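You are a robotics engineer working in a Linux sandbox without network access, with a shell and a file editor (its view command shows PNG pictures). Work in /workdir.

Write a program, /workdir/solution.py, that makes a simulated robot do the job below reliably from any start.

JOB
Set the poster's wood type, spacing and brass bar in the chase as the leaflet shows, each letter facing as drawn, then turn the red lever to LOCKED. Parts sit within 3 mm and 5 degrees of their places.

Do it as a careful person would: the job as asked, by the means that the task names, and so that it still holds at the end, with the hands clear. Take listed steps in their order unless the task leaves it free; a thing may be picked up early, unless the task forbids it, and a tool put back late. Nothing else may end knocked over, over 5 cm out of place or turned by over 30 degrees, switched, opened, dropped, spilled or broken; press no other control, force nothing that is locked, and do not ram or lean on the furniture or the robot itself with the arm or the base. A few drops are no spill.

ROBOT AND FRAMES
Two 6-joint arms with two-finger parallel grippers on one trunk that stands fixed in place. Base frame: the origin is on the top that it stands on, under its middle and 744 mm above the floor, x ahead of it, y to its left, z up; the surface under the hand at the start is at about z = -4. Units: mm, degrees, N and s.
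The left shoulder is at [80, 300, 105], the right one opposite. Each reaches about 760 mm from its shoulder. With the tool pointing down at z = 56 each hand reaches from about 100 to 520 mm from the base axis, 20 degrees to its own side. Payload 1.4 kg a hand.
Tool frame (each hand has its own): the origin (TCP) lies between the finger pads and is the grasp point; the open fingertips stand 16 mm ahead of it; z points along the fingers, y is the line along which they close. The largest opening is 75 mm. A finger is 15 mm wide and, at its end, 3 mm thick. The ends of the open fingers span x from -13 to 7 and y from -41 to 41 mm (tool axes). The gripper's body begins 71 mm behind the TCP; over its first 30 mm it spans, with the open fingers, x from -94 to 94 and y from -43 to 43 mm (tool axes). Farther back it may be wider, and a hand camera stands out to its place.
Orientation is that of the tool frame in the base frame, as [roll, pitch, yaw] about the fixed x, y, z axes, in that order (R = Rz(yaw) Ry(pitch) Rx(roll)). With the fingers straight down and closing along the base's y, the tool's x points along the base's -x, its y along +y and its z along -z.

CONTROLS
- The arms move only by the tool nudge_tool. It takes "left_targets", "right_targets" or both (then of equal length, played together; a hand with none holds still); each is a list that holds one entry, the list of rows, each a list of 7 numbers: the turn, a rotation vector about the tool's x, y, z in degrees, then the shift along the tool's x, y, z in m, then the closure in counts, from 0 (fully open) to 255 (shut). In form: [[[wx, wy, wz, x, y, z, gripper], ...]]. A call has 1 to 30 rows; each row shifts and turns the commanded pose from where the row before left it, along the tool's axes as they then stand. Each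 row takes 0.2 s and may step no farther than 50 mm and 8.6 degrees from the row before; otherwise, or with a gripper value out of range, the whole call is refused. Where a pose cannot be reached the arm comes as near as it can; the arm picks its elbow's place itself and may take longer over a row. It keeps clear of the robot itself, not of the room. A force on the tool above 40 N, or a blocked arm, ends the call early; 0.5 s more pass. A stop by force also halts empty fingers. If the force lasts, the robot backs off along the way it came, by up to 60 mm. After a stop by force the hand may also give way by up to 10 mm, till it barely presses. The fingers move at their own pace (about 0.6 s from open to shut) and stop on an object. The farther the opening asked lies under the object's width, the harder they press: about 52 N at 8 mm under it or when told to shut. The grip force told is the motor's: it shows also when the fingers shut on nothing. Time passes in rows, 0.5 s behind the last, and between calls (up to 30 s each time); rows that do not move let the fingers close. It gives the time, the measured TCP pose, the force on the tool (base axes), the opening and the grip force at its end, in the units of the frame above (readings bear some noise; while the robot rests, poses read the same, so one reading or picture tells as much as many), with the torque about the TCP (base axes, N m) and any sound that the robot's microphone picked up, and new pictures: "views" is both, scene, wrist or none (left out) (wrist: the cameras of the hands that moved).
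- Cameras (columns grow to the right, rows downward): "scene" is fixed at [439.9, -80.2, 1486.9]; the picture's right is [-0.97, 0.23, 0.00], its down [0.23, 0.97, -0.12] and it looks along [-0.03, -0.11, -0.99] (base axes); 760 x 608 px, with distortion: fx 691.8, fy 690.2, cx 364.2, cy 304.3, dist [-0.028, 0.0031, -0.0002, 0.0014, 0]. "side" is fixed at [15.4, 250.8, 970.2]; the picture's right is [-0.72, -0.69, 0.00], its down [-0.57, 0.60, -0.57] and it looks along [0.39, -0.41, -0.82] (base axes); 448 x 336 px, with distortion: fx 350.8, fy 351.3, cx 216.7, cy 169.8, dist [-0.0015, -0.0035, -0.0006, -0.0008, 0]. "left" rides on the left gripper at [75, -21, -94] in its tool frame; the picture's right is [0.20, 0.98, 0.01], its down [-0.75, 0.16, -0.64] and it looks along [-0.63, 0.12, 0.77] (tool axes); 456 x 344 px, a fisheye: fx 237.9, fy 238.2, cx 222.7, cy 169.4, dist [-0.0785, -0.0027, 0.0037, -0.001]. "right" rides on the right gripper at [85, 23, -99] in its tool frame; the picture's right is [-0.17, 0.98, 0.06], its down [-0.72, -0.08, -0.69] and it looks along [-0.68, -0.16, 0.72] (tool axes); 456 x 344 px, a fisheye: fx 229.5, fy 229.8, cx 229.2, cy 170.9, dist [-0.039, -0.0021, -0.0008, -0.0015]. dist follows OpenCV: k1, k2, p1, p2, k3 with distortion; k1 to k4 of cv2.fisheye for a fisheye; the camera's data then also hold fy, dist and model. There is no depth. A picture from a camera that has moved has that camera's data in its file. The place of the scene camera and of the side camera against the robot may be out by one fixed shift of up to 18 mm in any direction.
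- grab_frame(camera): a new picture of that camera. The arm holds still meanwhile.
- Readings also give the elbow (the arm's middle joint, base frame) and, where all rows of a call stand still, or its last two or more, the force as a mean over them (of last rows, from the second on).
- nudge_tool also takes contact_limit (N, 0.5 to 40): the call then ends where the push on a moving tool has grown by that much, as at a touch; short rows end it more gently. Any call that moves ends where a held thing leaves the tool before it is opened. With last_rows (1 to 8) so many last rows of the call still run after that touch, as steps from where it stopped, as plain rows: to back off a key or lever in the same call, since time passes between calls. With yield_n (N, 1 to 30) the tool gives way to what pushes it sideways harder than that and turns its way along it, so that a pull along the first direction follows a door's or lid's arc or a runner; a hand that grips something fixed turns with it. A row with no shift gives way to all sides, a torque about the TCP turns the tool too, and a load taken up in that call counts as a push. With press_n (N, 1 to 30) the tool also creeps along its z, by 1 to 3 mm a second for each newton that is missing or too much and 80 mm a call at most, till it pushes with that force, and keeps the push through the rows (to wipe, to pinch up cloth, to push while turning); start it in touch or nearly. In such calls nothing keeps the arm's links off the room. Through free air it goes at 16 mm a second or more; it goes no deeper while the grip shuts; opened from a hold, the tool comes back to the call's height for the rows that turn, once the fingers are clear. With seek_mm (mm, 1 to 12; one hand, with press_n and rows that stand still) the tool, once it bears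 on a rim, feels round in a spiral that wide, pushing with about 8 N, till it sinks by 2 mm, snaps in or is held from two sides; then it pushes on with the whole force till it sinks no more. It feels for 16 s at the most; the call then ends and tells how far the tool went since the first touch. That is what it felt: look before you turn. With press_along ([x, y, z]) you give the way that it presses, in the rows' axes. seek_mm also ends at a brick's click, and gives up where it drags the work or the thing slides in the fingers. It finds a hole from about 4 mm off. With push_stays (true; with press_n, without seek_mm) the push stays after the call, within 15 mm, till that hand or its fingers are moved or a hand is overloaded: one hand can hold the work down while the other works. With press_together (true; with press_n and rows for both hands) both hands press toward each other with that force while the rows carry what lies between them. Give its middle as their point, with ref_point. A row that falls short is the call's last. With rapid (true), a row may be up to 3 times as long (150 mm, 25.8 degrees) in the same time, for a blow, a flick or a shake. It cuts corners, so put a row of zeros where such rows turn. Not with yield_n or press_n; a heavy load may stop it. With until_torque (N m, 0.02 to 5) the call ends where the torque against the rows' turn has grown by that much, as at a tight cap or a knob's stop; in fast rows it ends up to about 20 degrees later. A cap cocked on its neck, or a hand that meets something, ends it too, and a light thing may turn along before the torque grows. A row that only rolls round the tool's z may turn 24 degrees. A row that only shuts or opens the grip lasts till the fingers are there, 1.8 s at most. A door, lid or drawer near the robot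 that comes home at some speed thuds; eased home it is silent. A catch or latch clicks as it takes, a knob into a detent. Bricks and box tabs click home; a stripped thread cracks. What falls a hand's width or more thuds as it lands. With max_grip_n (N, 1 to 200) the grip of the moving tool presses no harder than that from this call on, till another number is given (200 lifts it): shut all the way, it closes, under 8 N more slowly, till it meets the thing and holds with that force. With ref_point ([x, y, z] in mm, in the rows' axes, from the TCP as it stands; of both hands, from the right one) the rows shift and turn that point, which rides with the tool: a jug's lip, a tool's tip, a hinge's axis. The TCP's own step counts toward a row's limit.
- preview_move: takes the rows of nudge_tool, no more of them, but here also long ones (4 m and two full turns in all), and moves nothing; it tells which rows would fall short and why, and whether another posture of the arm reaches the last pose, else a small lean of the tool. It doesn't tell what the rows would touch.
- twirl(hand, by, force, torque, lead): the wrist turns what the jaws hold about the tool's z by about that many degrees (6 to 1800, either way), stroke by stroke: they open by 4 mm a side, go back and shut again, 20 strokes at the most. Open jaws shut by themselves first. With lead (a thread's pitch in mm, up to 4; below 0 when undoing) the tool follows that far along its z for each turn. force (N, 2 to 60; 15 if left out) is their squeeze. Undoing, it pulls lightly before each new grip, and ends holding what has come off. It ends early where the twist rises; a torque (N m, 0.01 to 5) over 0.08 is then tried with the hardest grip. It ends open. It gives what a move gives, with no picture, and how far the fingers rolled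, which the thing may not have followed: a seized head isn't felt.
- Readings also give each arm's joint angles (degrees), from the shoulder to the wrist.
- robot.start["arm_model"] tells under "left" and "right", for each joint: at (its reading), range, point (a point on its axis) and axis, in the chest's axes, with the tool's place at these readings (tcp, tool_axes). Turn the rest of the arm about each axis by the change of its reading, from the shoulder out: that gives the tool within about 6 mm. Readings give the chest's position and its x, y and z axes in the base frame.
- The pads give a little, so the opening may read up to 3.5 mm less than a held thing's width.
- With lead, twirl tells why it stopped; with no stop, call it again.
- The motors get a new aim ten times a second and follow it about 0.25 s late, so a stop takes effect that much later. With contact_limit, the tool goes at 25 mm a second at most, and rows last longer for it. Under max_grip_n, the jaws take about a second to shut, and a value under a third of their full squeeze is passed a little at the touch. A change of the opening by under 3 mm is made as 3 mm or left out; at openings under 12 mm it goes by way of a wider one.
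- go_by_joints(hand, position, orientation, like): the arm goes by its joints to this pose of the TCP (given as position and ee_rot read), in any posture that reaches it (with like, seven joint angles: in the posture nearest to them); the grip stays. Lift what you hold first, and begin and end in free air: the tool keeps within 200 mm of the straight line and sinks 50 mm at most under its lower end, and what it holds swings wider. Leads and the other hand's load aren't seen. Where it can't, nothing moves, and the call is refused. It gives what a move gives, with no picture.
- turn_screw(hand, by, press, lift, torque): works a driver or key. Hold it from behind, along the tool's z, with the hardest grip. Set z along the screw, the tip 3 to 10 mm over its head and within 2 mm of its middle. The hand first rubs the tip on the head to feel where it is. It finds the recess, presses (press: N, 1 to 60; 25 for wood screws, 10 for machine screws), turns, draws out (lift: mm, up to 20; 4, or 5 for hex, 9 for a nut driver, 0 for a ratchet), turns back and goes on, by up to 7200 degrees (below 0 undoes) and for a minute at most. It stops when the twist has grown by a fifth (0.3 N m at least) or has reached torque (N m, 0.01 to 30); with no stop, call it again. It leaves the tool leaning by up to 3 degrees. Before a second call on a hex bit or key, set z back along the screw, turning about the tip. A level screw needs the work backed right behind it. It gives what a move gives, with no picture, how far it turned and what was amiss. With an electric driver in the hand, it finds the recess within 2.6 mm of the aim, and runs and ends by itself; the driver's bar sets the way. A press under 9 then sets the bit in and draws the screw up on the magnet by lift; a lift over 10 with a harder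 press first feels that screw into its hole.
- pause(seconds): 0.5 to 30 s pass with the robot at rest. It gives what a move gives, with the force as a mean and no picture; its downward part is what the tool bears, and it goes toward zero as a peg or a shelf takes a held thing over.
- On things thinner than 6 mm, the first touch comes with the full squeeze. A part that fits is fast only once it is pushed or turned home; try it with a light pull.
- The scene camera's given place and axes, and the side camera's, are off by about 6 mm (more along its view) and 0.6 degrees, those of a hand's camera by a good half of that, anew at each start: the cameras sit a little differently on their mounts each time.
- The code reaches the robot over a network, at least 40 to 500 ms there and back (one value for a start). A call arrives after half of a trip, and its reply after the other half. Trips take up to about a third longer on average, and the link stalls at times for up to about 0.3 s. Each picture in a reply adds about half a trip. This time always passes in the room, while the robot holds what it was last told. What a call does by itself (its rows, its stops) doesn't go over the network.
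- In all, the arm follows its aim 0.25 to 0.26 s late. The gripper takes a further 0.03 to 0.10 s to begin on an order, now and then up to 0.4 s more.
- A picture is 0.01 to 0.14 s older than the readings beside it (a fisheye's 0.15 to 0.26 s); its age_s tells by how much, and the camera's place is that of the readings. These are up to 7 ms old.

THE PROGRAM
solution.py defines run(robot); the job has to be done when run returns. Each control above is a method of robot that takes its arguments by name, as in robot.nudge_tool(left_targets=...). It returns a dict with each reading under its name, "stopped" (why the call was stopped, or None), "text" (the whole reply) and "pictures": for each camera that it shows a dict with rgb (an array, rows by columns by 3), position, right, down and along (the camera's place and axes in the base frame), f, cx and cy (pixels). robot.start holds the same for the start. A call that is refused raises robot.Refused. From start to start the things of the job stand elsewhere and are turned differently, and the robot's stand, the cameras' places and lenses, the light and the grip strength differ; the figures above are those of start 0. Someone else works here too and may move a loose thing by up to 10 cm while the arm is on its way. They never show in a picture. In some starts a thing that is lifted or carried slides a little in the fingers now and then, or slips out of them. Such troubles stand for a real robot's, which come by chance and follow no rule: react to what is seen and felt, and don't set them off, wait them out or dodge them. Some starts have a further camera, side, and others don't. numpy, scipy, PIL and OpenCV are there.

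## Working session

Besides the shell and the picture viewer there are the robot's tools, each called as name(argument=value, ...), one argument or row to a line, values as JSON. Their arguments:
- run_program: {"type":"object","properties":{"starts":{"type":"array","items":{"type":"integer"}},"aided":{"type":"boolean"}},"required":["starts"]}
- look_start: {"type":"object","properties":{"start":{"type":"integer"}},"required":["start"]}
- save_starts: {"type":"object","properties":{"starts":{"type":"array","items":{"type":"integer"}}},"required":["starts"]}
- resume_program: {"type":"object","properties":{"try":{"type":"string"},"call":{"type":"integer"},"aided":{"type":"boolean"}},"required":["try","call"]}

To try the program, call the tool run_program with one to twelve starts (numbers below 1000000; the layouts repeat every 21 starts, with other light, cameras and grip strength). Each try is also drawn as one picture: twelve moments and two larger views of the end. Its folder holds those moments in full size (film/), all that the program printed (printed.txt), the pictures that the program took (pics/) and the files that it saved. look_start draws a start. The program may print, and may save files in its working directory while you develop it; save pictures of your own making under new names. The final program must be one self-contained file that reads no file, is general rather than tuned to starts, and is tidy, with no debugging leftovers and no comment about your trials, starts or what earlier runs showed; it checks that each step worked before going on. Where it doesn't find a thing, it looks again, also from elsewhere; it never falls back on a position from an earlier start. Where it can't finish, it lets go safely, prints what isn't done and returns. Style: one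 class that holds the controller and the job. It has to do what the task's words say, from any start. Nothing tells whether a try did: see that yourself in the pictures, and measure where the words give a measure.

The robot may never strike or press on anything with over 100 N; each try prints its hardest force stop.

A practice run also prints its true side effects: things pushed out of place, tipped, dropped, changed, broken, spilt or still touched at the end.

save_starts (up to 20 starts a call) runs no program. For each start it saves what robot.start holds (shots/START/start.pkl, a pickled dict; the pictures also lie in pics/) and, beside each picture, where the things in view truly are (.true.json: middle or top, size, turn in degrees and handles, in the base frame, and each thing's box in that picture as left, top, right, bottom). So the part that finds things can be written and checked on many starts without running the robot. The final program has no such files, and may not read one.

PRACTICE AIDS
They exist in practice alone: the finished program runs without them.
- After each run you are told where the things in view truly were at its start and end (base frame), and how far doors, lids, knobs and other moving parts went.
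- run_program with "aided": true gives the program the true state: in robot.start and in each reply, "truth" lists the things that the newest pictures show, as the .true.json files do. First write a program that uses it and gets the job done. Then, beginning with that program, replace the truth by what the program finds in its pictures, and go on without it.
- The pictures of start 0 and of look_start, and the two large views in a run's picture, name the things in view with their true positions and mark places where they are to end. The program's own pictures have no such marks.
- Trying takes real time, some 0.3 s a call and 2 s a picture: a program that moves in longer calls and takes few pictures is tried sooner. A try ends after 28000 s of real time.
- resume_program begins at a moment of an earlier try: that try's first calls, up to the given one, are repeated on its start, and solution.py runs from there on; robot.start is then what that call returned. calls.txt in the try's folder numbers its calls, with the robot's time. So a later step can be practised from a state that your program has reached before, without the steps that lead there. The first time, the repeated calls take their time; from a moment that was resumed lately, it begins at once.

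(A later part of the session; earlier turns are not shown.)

```bash
cd /workdir && cat src/p4_parts.py; cat dev.py
```

```text
# ------------------------------------------------------- parts in pictures


def make_view(picture, pose, scale, doubt):
    """A picture with its camera's pose; doubt is how far heights in it may be out. No part lies within solids."""
    rgb = picture['rgb'].astype(np.float32)
    grid = np.stack(np.meshgrid(np.arange(rgb.shape[1]), np.arange(rgb.shape[0])), -1)
    rim = (norm(grid - (picture['cx'], picture['cy']), axis=-1) > 0.96 * picture['f']) & (picture['model'] == 'fisheye')
    return Record(lens=picture, pose=pose, scale=scale, doubt=doubt, rgb=rgb, gray=rgb.mean(2), hidden=rim,
                  rays=rays(picture, grid), close=picture['model'] == 'fisheye', solids=[])


def lighter(colours, least):
    """The typical colour among the lighter ones, from that percentile up."""
    low, high = np.percentile(colours.sum(1), (least, 75 + least / 4))
    return np.median(colours[(colours.sum(1) >= low) & (colours.sum(1) <= high)], 0)


def level(view, table):
    """Makes the view's colours relative to the bare table, which is the lighter half of the given pixels. A channel
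    that is burnt out tells nothing of the hue, and is taken to be as light as the lightest."""
    burnt = view.rgb > 246
    sound = table & ~grow(burnt.any(2), 1)
    rgb = view.rgb / lighter(view.rgb[sound], 90 - 35 * sound.sum() / table.sum())
    rgb = np.where(burnt, rgb.max(2, keepdims=True), rgb)
    rgb /= lighter(rgb[table], 55)
    small = cv2.resize(rgb, None, fx=0.25, fy=0.25, interpolation=cv2.INTER_AREA)
    free = cv2.resize(view.hidden.astype(np.float32), small.shape[1::-1], interpolation=cv2.INTER_AREA) == 0
    white = np.ones_like(small)
    for tolerance, dimmest, width in ((0.15, 0.55, 12), (0.09, 0.7, 6), (0.06, 0.8, 4)):
        light, warmth, tint = np.moveaxis(small / white @ TONES, -1, 0)
        bare = free & (np.hypot(warmth, tint) < tolerance) & (light > dimmest) & (light < 2 - dimmest)
        white = (blur(small * bare[..., None], width) + 0.01 * white) / (blur(bare, width)[..., None] + 0.01)
    view.gray, view.image = rgb.mean(2), rgb / cv2.resize(white, rgb.shape[1::-1])
    view.tones = blur(view.image, 0.7) @ TONES


@functools.lru_cache(maxsize=None)
def faces(kind, sides):
    """A part's faces from back to front: labels 1 to 3 by their axis, 4 and 5 for the flank and face of the glyph."""
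    low, high = -HALF[kind], HALF[kind] - [0, 0, RELIEF * (kind in GLYPH)]
    body = []
    for axis in np.flatnonzero(sides):
        corners = np.roll(at_height(CORNERS, sides[axis]), axis + 1, axis=1)
        body.append((int(axis) + 1, [dense(np.where(corners > 0, high, low), 12 if kind in STRIPS else 3)]))
    glyph = [(label, [dense(at_height(ring, high[2] + RELIEF * rise), 2) for ring in GLYPH[kind]])
             for label, rise in ((4, 0), (4, 0.5), (5, 1)) if kind in GLYPH]
    ordered = body + glyph if sides[2] > 0 else glyph + body
    ends = iter(np.cumsum([len(ring) for _, rings in ordered for ring in rings]))
    spans = [(label, [np.s_[end - len(ring):end] for ring, end in zip(rings, ends)]) for label, rings in ordered]
    return np.vstack([ring for _, rings in ordered for ring in rings]), spans


def render(kind, eye, to_pixels, shape, fine):
    """The share of each pixel that each of a part's five kinds of face covers."""
    points, spans = faces(kind, tuple(np.sign(eye) * (np.abs(eye) > HALF[kind])))
    uv = np.round(((np.clip(to_pixels(points), -3000, 3000) + 0.5) * fine - 0.5) * 16).astype(np.int32)
    labels = np.zeros((shape[0] * fine, shape[1] * fine), np.uint8)
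    for label, rings in spans:
        cv2.fillPoly(labels, [uv[ring] for ring in rings], label, shift=4)
    labels = cv2.erode(labels, None) if fine > 2 else labels
    return np.stack([cv2.resize(cv2.compare(labels, k, cv2.CMP_EQ), shape[::-1], interpolation=cv2.INTER_AREA)
                     for k in range(1, 6)], -1).astype(np.float32) / 255


def usual_colours(kind, pose, gleam=1):
    light = 0.55 + (gleam - 0.55) * np.abs(pose[2, [0, 1, 2, 2, 2]])
    return np.minimum(np.array([COLOUR[kind]] * 3 + [INK] * 2) * light[:, None], GLARE).astype(np.float32)


def draw(view, kind, pose, softness):
    """The part as it would look there, in the colours that suit the picture best."""
    T = rescaled(inv(view.pose) @ pose, 1 / view.scale)
    uv = project(view.lens, dense(box_corners((T, HALF[kind])), 4))
    pad = 7 + 4 * softness
    low, high = np.clip([uv.min(0) - pad, uv.max(0) + pad], 0, view.gray.shape[::-1]).astype(int)
    if (high - low).min() < 8:
        return None
    crop = np.s_[low[1]:high[1], low[0]:high[0]]
    seen, free = view.image[crop], ~view.hidden[crop]
    cover = blur(render(kind, inv(T)[:3, 3], lambda P: project(view.lens, apply(T, P)) - low, free.shape, 4), 0.8)
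    body = cover.sum(2)
    use = free & (blur(body, 0.7 + softness) > 0.02)
    if (body * free).sum() < 15:
        return None
    outside = ((blur(body, 0.7) < 0.03) & free) + np.float32(1e-6)
    ground = blur(seen * outside[..., None], 2.5) / blur(outside, 2.5)[..., None]
    A, y = cover[use], (seen - (1 - body)[..., None] * ground)[use]
    weight, usual = np.ones((len(A), 1), np.float32), usual_colours(kind, pose)
    for _ in range(2):
        colours = np.linalg.solve(A.T @ (A * weight) + 0.5 * np.eye(5), A.T @ (y * weight) + 0.5 * usual)
        weight = 1 / (1 + ((A @ colours - y) ** 2).sum(1, keepdims=True) / 0.15 ** 2)
    drawn = cover @ colours.astype(np.float32) + (1 - body)[..., None] * ground
    return Record(T=T, low=low, seen=seen, drawn=drawn, use=use, free=free, cover=cover, body=body, ground=ground,
                  colours=colours, usual=usual)


def fit_part(view, kind, guess, sigma, steps=(2, 1.5, 1, 0.7, 0.7, 0.7)):
    """Refines a part's pose on the picture; sigma is the doubt in the guess, in the part's axes."""
    if kind in SPACERS:
        return fit_metal(view, kind, guess, sigma)
    x, prior, half, pose = np.zeros(6), np.diag(1 / np.square(sigma)), HALF[kind], guess
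    for softness in steps:
        d = draw(view, kind, pose, softness)
        if d is None:
            return None
        error = blur((d.drawn - d.seen) * d.free[..., None], softness)[d.use]
        down, right = np.gradient(blur(d.drawn, softness), axis=(0, 1))
        eye = inv(d.T)[:3, 3]
        ray = rays(view.lens, np.argwhere(d.use)[:, ::-1] + d.low) @ d.T[:3, :3] + 1e-9
        a, b = (-half - eye) / ray, (half - eye) / ray
        depth = np.minimum(np.minimum(a, b).max(1), np.maximum(a, b).min(1))
        flow = pose_jacobian(view.lens, d.T, np.clip(eye + ray * depth[:, None], -half, half))[1]
        J = -(right[d.use][:, :, None] * flow[:, None, 0] + down[d.use][:, :, None] * flow[:, None, 1]).reshape(-1, 6)
        square = (error ** 2).sum(1)
        weight = np.repeat(1 / (np.median(square) + square / 9 + 1e-5), 3) / (4 + 12 * softness ** 2)
        x -= np.linalg.solve(J.T @ (J * weight[:, None]) + prior, J.T @ (weight * error.ravel()) + prior @ x)
        pose = guess @ twist(np.r_[x[:3] * view.scale, x[3:]])
    return rate(view, kind, pose)


def rate(view, kind, pose):
    """How much of the picture the part explains (gain), and what share it leaves unexplained (misfit)."""
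    d = draw(view, kind, pose, 0)
    if d is None:
        return None
    lights = np.arange(0.5, 2.4 if kind in BRASS else 1.7, 0.02)
    lit = np.minimum(d.usual * lights[:, None, None], GLARE if kind in BRASS else 2)
    best = norm(lit - d.colours, axis=2).argmin(0)
    colours = (0.3 * d.colours + 0.7 * lit[best, range(5)]).astype(np.float32)
    shade = np.clip(d.ground.mean(2, keepdims=True), 0.75, 1.1)
    drawn = d.cover @ colours + (1 - d.body)[..., None] * shade
    bare, left = ((blur((d.seen - other) * d.free[..., None], 0.8)[d.use] @ TONES) ** 2 for other in (shade, drawn))
    uninked = kind in GLYPH and (d.colours[4] @ TONES)[:2].sum() > 0.85
    return Record(kind=kind, pose=pose, gain=bare.sum() - 3 * left.sum(), misfit=left.sum() / bare.sum(),
                  hue_misfit=left[:, 1].sum() / bare[:, 1].sum() + uninked,
                  shown=(d.body * d.free).sum() / d.body.sum())


def block_edges(kind, eye):
    """Short pieces of the edges of a plain block that the eye sees, each as five points."""
    half, pieces = HALF[kind], []
    for axis, corner in itertools.product(range(3), at_height(CORNERS, 0)):
        middle, count = np.roll(corner, axis + 1) * half, int(np.ceil(half[axis] / 5))
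        if (middle * (eye - middle) > 0).any():
            shares = np.linspace(-0.85, 0.85, 5 * count).reshape(count, 5, 1)
            pieces.append(middle + shares * half * np.eye(3)[axis])
    return np.vstack(pieces)


def fit_metal(view, kind, guess, sigma):
    """Metal mirrors, and steel can have the table's own colour, so it is fitted and rated by its sharp edges."""
    pieces = block_edges(kind, (inv(guess) @ view.pose)[:3, 3] / view.scale) * view.scale
    hidden = view.hidden.astype(np.float32)
    random, x, spread, pose = np.random.default_rng(0), np.zeros(6), np.eye(6) / 3, guess
    for _ in range(3):
        uv = pixels(view, apply(pose, pieces))
        length = norm(uv[:, -1] - uv[:, 0], axis=1)
        across = (uv[:, -1] - uv[:, 0])[:, ::-1] * (1, -1) / length[:, None]
        lines = uv[:, :, None] + across[:, None, None] * np.arange(-60, 61)[:, None] / 4
        profiles, covered = (sum(sample(image, lines[:, k], 1) for k in range(5)) / 5 for image in (view.tones, hidden))
        steps = sum(np.roll(profiles, 4 * k, 1) * weight for k, weight in ((-3, 1 / 3), (-1, -1), (1, 1), (3, -1 / 3)))
        free, strength = maximum_filter1d(covered, 17) == 0, ((steps / FAINT) ** 2).sum(2)
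        strength = np.where(free, strength / ((0.15 if view.close else 0.3) + 3 * np.percentile(strength, 30)), 1)
        scores = np.log1p(strength) * length[:, None] / 5
        scores[:, :12] = scores[:, -12:] = 0
        J = np.einsum('ni,nij->nj', across, pose_jacobian(view.lens, inv(view.pose) @ pose, pieces[:, 2])[1]) * sigma
        origin = x
        for _ in range(3):
            tries = random.multivariate_normal(x, spread, 3000)
            places = np.clip(np.round(4 * (tries - origin) @ J.T) + 60, 0, 120).astype(int)
            best = tries[np.argsort((tries ** 2).sum(1) - scores[range(len(pieces)), places].sum(1))[:60]]
            x, spread = best[:20].mean(0), 1.5 * np.cov(best.T)
        pose = guess @ twist(x * sigma)
    weight = length * free[:, 60]
    missing = weight @ (1 / (1 + strength[:, 59:62].max(1)))
    top, rim = (pixels(view, apply(pose, dense(at_height(CORNERS * share, 1), n) * HALF[kind] * view.scale))[None]
                for share, n in ((0.5, 3), (1, 8)))
    light, warmth, _ = sample(view.tones, top)[0].T
    unlike = ((light < 0.5) | (np.abs(warmth + 0.1) > 0.25)) & (sample(hidden, top, 1)[0] == 0)
    wooden = np.median(sample(view.tones, rim)[..., 1]) > 0.08
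    return Record(kind=kind, pose=pose, gain=weight.sum() - 2.5 * missing, misfit=(missing + 1) / (weight.sum() + 1),
                  hue_misfit=unlike.sum() / 6 + 0.6 * wooden, shown=weight.sum() / length.sum())


def grain(image):
    """How clearly an edge runs through each pixel, as a vector at twice its angle."""
    down, right = np.gradient(blur(image, 0.6) - blur(image, 2.5), axis=(0, 1))
    a, b, c = (blur(product.sum(2), 0.6) for product in (right ** 2, down ** 2, right * down))
    return np.dstack([a - b, 2 * c]) / (a + b + 0.06)[..., None]


def guesses(view, spot, reach, kinds):
    """For each kind and way round, the pose on the table that best matches the picture round the spot."""
    step, found = 1.8 * view.scale, []
    eye = view.pose[:3, 3]
    free = (~view.hidden).astype(np.float32)
    image = blur(view.image - 1, max(0.3, 0.4 * step * view.lens['f'] / norm(eye - spot)))
    for kind in kinds:
        half = HALF[kind] * view.scale
        top = spot[2] + 2 * half[2]
        n = int(norm(half[:2]) / step + 2 * half[2] * min(norm((eye - spot)[:2]) / (eye[2] - spot[2]), 1) / step) + 2
        m = int((reach + half[0] * (kind in STRIPS)) / step)
        grid = spot[:2] + step * np.stack(np.meshgrid(*[np.arange(-n - m, n + m + 1)] * 2), -1)
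        uv = pixels(view, at_height(grid, top))
        seen, weight = sample(image, uv), sample(free, uv)
        if kind in SPACERS:
            layers, weight = [grain(seen @ TONES / FAINT)], cv2.erode(weight, None)
        else:
            layers = [seen @ TONES, ((seen @ TONES) ** 2).sum(2)]
        layers = np.dstack(layers + [np.ones_like(weight)]) * weight[..., None]

        def flatten(points):
            way = apply(pose, points * view.scale) - eye
            return (eye[:2] + way[:, :2] * ((top - eye[2]) / way[:, 2:]) - spot[:2]) / step + n

        best = []
        for yaw in range(0, 180 if kind in EITHER_WAY else 360, 4 if kind in STRIPS else 12 if kind in GLYPH else 9):
            pose = shift(*spot) @ shift(z=half[2]) @ turn(z=yaw * DEG)
            cover = render(kind, apply(inv(pose), eye) / view.scale, flatten, (2 * n + 1,) * 2, 2)
            gains = [cv2.matchTemplate(layers, pattern, cv2.TM_CCORR) for pattern in patterns(kind, pose, cover)]
            _, gain, _, (column, row) = cv2.minMaxLoc(np.max(gains, 0))
            best.append((gain, kind, shift(*(grid[row + n, column + n] - spot[:2])) @ pose))
        peaks = maximum_filter1d([gain for gain, _, _ in best], 5, mode='wrap')
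        found += [guess for guess, peak in zip(best, peaks) if guess[0] == peak]
    return sorted(found, key=lambda g: -g[0])


def patterns(kind, pose, cover):
    """What guesses matches with the picture: a spacer's edges, or the colours of another part with its shadow."""
    if kind in SPACERS:
        edges = grain(3 * cover)
        yield np.dstack([edges, -0.35 * norm(edges, axis=2)])
        return
    cover = blur(cover, 0.7)
    body = cover.sum(2)
    for gleam in GLEAMS if kind in BRASS else (1,):
        drawn = (cover @ (usual_colours(kind, pose, gleam) - 1) - (0.4 * blur(body, 3) * (1 - body))[..., None]) @ TONES
        yield np.dstack([4 * drawn, -body, -2 * (drawn ** 2).sum(2)])


def has_room(view, kind, pose):
    core = dense(box_corners((pose, HALF[kind] * view.scale - 5))[:4], 12)
    return clearance(at_height(core[:, :2], -1), view.solids) > 0


def identify(view, spot, reach, kinds):
    """The best fitting parts round a spot on the table, best first."""
    rough = list(itertools.islice((g for g in guesses(view, spot, reach, kinds) if has_room(view, *g[1:])), 8))
    rough = [g for g in rough if g[0] > rough[0][0] - 0.3 * abs(rough[0][0]) and (g[0] > 0 or g[1] not in SPACERS)]
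    fits = [fit_part(view, kind, pose, (6, 6, view.doubt, 0.01, 0.01, 0.2)) for _, kind, pose in rough]
    return sorted((fit for fit in fits if fit and has_room(view, fit.kind, fit.pose)), key=lambda fit: -fit.gain)


def box_outline(view, box):
    """Mask of the pixels whose rays meet a box, and how far off they meet it."""
    pose, half = box
    depth = np.full(view.gray.shape, np.inf, np.float32)
    uv = pixels(view, dense(box_corners(box)[[0, 1, 2, 3, 0, 4, 5, 6, 7, 4]], 8))
    low, high = np.clip([uv.min(0) - 2, uv.max(0) + 3], 0, depth.shape[::-1]).astype(int)
    crop = np.s_[low[1]:high[1], low[0]:high[0]]
    T = inv(pose) @ view.pose
    ray = view.rays[crop] @ T[:3, :3].T + 1e-9
    a, b = (-half - T[:3, 3]) / ray, (half - T[:3, 3]) / ray
    near, far = np.minimum(a, b).max(-1), np.maximum(a, b).min(-1)
    depth[crop] = np.where((near < far) & (far > 0), near, np.inf)
    return np.isfinite(depth), depth


def screened(view, others, own=None):
    """The view with other things hidden, except where they lie behind the box own."""
    mine = np.inf if own is None else box_outline(view, own)[1]
    covered = np.zeros_like(view.hidden)
    for box in others:
        covered |= box_outline(view, box)[1] < mine
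    return Record(**{**vars(view), 'hidden': view.hidden | grow(covered, 1)})


def plausible(fit):
    return fit is not None and fit.shown > 0.3 and fit.misfit < 0.3 and fit.hue_misfit < 0.5


def convincing(fit):
    """Plain blocks are easily mimicked, so it takes more to believe in a new one."""
    return plausible(fit) and (fit.shown > 0.72 or fit.kind in (*GLYPH, *STRIPS))


def find_parts(view, region, floor):
    """The parts that lie upright on the plane z = floor within a region of the picture."""
    light, warmth, _ = np.moveaxis(blur(view.tones, 2), -1, 0)
    zoom = min(view.pose[2, 3] / view.lens['f'] / 1.8, 1)
    edges = norm(grain(cv2.resize(view.tones / FAINT, None, fx=zoom, fy=zoom, interpolation=cv2.INTER_AREA)), axis=2)
    edges = cv2.resize(edges, light.shape[::-1]) * ~grow(view.hidden | (warmth > 0.2) | (light < 0.5), 3 / zoom)
    parts = []
    for kinds in (FAMILIES[0] + FAMILIES[1], FAMILIES[2]):
        steel = kinds[0] in SPACERS
        strength = blur(edges, 5 / zoom) / 0.35 if steel else warmth / (0.05 + 0.07 * light)
        strength *= region & ~grow(view.hidden, 3)
        for _ in range(15 if steel else 40):
            _, peak, _, seed = cv2.minMaxLoc(strength)
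            if peak < 1:
                break
            spot = on_plane(view, seed, floor + 12)
            strength[grow(box_outline(view, (shift(*spot), 12 + 8 * steel))[0], 1)] = 0
            fits = identify(view, at_height(spot[:2], floor), 28, kinds)
            if fits and convincing(fits[0]):
                fits[0].rivals = {fit.kind for fit in fits if fit.gain > 0.8 * fits[0].gain}
                parts.append(fits[0])
                view = screened(view, [(fits[0].pose, HALF[fits[0].kind] * view.scale)])
                strength[grow(view.hidden, 3)] = 0
    return parts




# ===================== development hooks (not part of the final program)
import pickle, time, traceback
DEBUG = None; T0 = time.time()
np.set_printoptions(suppress=True, linewidth=200, precision=2)
LOG = open('log.txt', 'w'); VIEWS = []; CALLS = []
def say(*a): print(len(CALLS), *a, file=LOG, flush=True)
def P(T): return '(%.1f %.1f %.1f y%.1f t%.1f)' % (*T[:3, 3], yaw_of(T) / DEG, np.arccos(min(abs(T[2, 2]), 1)) / DEG)
class Tap:
    def __init__(s, r): s.r = r; s.start = r.start; s.Refused = r.Refused; s.t = 0
    def __getattr__(s, n):
        def f(**k):
            if time.time() - T0 > 6000: raise SystemError('dev time limit')
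            t = time.time(); out = getattr(s.r, n)(**k); s.t += time.time() - t
            CALLS.append((n, k, out)); return out
        return f
def snapshot(s):
    return pickle.dumps({k: v for k, v in vars(s).items() if k not in ('robot', 'reading', 'past') and not callable(v)})
_fe = fit_edges
def fit_edges(view, camera, edges, sigma, reaches):
    f = _fe(view, camera, edges, sigma, reaches); d = between(camera, f.pose)
    say('   edges', edges.__name__, f.hits, '%.2f' % f.share, d[:3], d[3:] / DEG); return f
class Dev(Typesetter):
    def send(s, arm, poses, views='none'):
        g = arm.goal
        try: super().send(arm, poses, views)
        finally: say('      mv', arm.hand[0], len(poses), 'T' if s.touching else '', P(s.tool(arm)), s.tool(arm)[:3, 3] - s.posture(arm, g)[0][:3, 3], 'dq', (arm.q - g) / DEG, 'bias [] e%.0f' % (arm.q[2] / DEG), 'w', arm.width, s.reading[arm.hand + '_ft_force'], s.reading['stopped'] or '', *[l for l in s.reading['text'].split('\n') if not l.startswith(('left_', 'right_', 'chest', 't:', 'left joints', 'right joints', 'truth'))]); s.touching = True
    touching = True
    def follow(s, arm, path, touching=False):
        s.touching = touching; super().follow(arm, path, touching)
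    def look(s, arm):
        v = super().look(arm); VIEWS.append((len(CALLS), arm.hand, snapshot(s))); say('  look', len(VIEWS) - 1, arm.hand); return v
    def overhead(s, pose):
        v = super().overhead(pose); VIEWS.append((len(CALLS), 'scene', snapshot(s))); say('  look', len(VIEWS) - 1, 'scene'); return v
    def calibrate(s, arm, d):
        super().calibrate(arm, d); say('  cal', arm.hand, len(arm.sightings), arm.errors[:3], arm.errors[3:] / DEG, '%.4f' % s.scale)
    def take_in(s, view, *a, **k):
        old = list(s.loose); r = super().take_in(view, *a, **k)
        say('  take_in', len(s.loose), 'gone', *[p.kind + P(p.pose) for p in old if not any(p is o for o in s.loose)], 'new', *[p.kind + P(p.pose) for p in s.loose if not any(p is o for o in old)]); return r
    def refit(s, view, part):
        f = super().refit(view, part); say('   refit', part.kind, F(f, part.pose)); return f
    def inspect(s, arm, view, part):
        super().inspect(arm, view, part); say(' INSPECT', part.kind, P(part.pose), 'fix', s.tool(arm)[:3, 3] - (inv(arm.fix) @ s.tool(arm))[:3, 3])
    def note(s, part, pose):
        super().note(part, pose); say(' NOTE', part.kind, P(part.pose), 'askew' * bool(part.askew))
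    def trace(s, kind, view, past):
        say('TRACE', kind, len(past)); super().trace(kind, view, past)
    def plan(s, part, slot=None):
        t = time.time(); r = super().plan(part, slot)
        say('PLAN', part.kind, P(part.pose), r and (r[0].hand, r[1].side, r[1].skew, r[1].tilt, '%.1f' % r[1].cost, r[1].seat[:3, 3], r[2] is not None and P(r[2])), '%.1fs' % (time.time() - t), 't', s.reading['t']); return r
    def plan_shove(s, part):
        t = time.time(); r = super().plan_shove(part)
        say('SHOVE', part.kind, P(part.pose), r and (r[0].hand, s.from_foot(r[0], part.pose[:3, 3]), P(part.pose @ r[1]), r[2]), '%.1fs' % (time.time() - t)); return r
    def plan_drag(s, part):
        t = time.time(); r = super().plan_drag(part)
        say('DRAG', part.kind, P(part.pose), r and (r[0].hand, r[1].side, r[1].skew, r[1].tilt, r[2]), '%.1fs' % (time.time() - t)); return r
    def next_step(s):
        try: super().next_step()
        except Exception as e: say('TROUBLE', e); raise
    def recover(s):
        try: super().recover()
        except Exception as e: say('TROUBLE in recover', e); raise
    def hand_over(s, arm, g):
        say('HANDOVER', arm.load.kind, g.offset, g.tilt, arm.width); super().hand_over(arm, g)
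    def sight_lever(s):
        super().sight_lever(); say('SEEN', s.lever / DEG)
    def make_room(s, part):
        say('ROOM', part.kind); return super().make_room(part)
    def sight_load(s, arm, view):
        seat = arm.load.seat
        try: return super().sight_load(arm, view)
        finally: say(' LOAD' if seat is arm.load.seat else ' SLID', arm.load.kind, between(seat, arm.load.seat) / (1, 1, 1, DEG, DEG, DEG), 'w %.1f' % (arm.width - arm.load.width))
    def let_go(s, arm, rest, *a):
        d = between(rest, s.tool(arm) @ arm.load.seat); say(' DOWN', arm.load.kind, d[:3], d[3:] / DEG); super().let_go(arm, rest, *a)
    def push(s, slot, *a):
        s.felt = None; super().push(slot, *a); say(' PUSHED', slot.kind, '%.1f' % (s.felt[0] - slot.pose[0, 3] + s.box(slot.part)[1][1] + 2), 'z %.1f' % s.felt[2])
    def line(s, arm, tool, **k):
        super().line(arm, tool, **k)
        if k.get('force') is not None: s.felt = apply(s.tool(arm), PAD); s.felt[2] -= apply(tool, PAD)[2]
def F(f, T):
    if f is None: return 'none'
    d = between(T, f.pose); return '%s %s mis %.2f hue %.2f shown %.2f %s' % (d[:3], d[3:] / DEG, f.misfit, f.hue_misfit, f.shown, 'ok' if plausible(f) else 'BAD')
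_rp = resting_pose
def resting_pose(kind, *a):
    f = _rp(kind, *a); say('   resting', kind, f and (lying(kind, f.pose)[0], P(lying(kind, f.pose)[1]), '%.1f' % f.afloat)); return f
_fp, LAST = fit_part, [None]
def fit_part(*a, **k):
    LAST[0] = _fp(*a, **k); return LAST[0]
def run(robot):
    t = time.time(); tap = Tap(robot); d = Dev(tap)
    try: job(d)
    except Exception: say(traceback.format_exc()); print(traceback.format_exc()[-600:])
    say('time %.0f in calls %.0f sim %s' % (time.time() - t, tap.t, d.reading['t']))
    for n, k, out in CALLS:
        for p in out.get('pictures', {}).values(): p['rgb'] = cv2.imencode('.png', p['rgb'])[1]
    pickle.dump((robot.start, CALLS, VIEWS), open('log.pkl', 'wb'))
def job(d): d.run()
```

```bash
cd /workdir && cp -r src old/src_041 && df -h . | tail -1 && tail -5 solution.py
```

```text
/dev/vda        252G   17G   65G  21% /
                self.park(arm)


def run(robot):
    Typesetter(robot).run()
```

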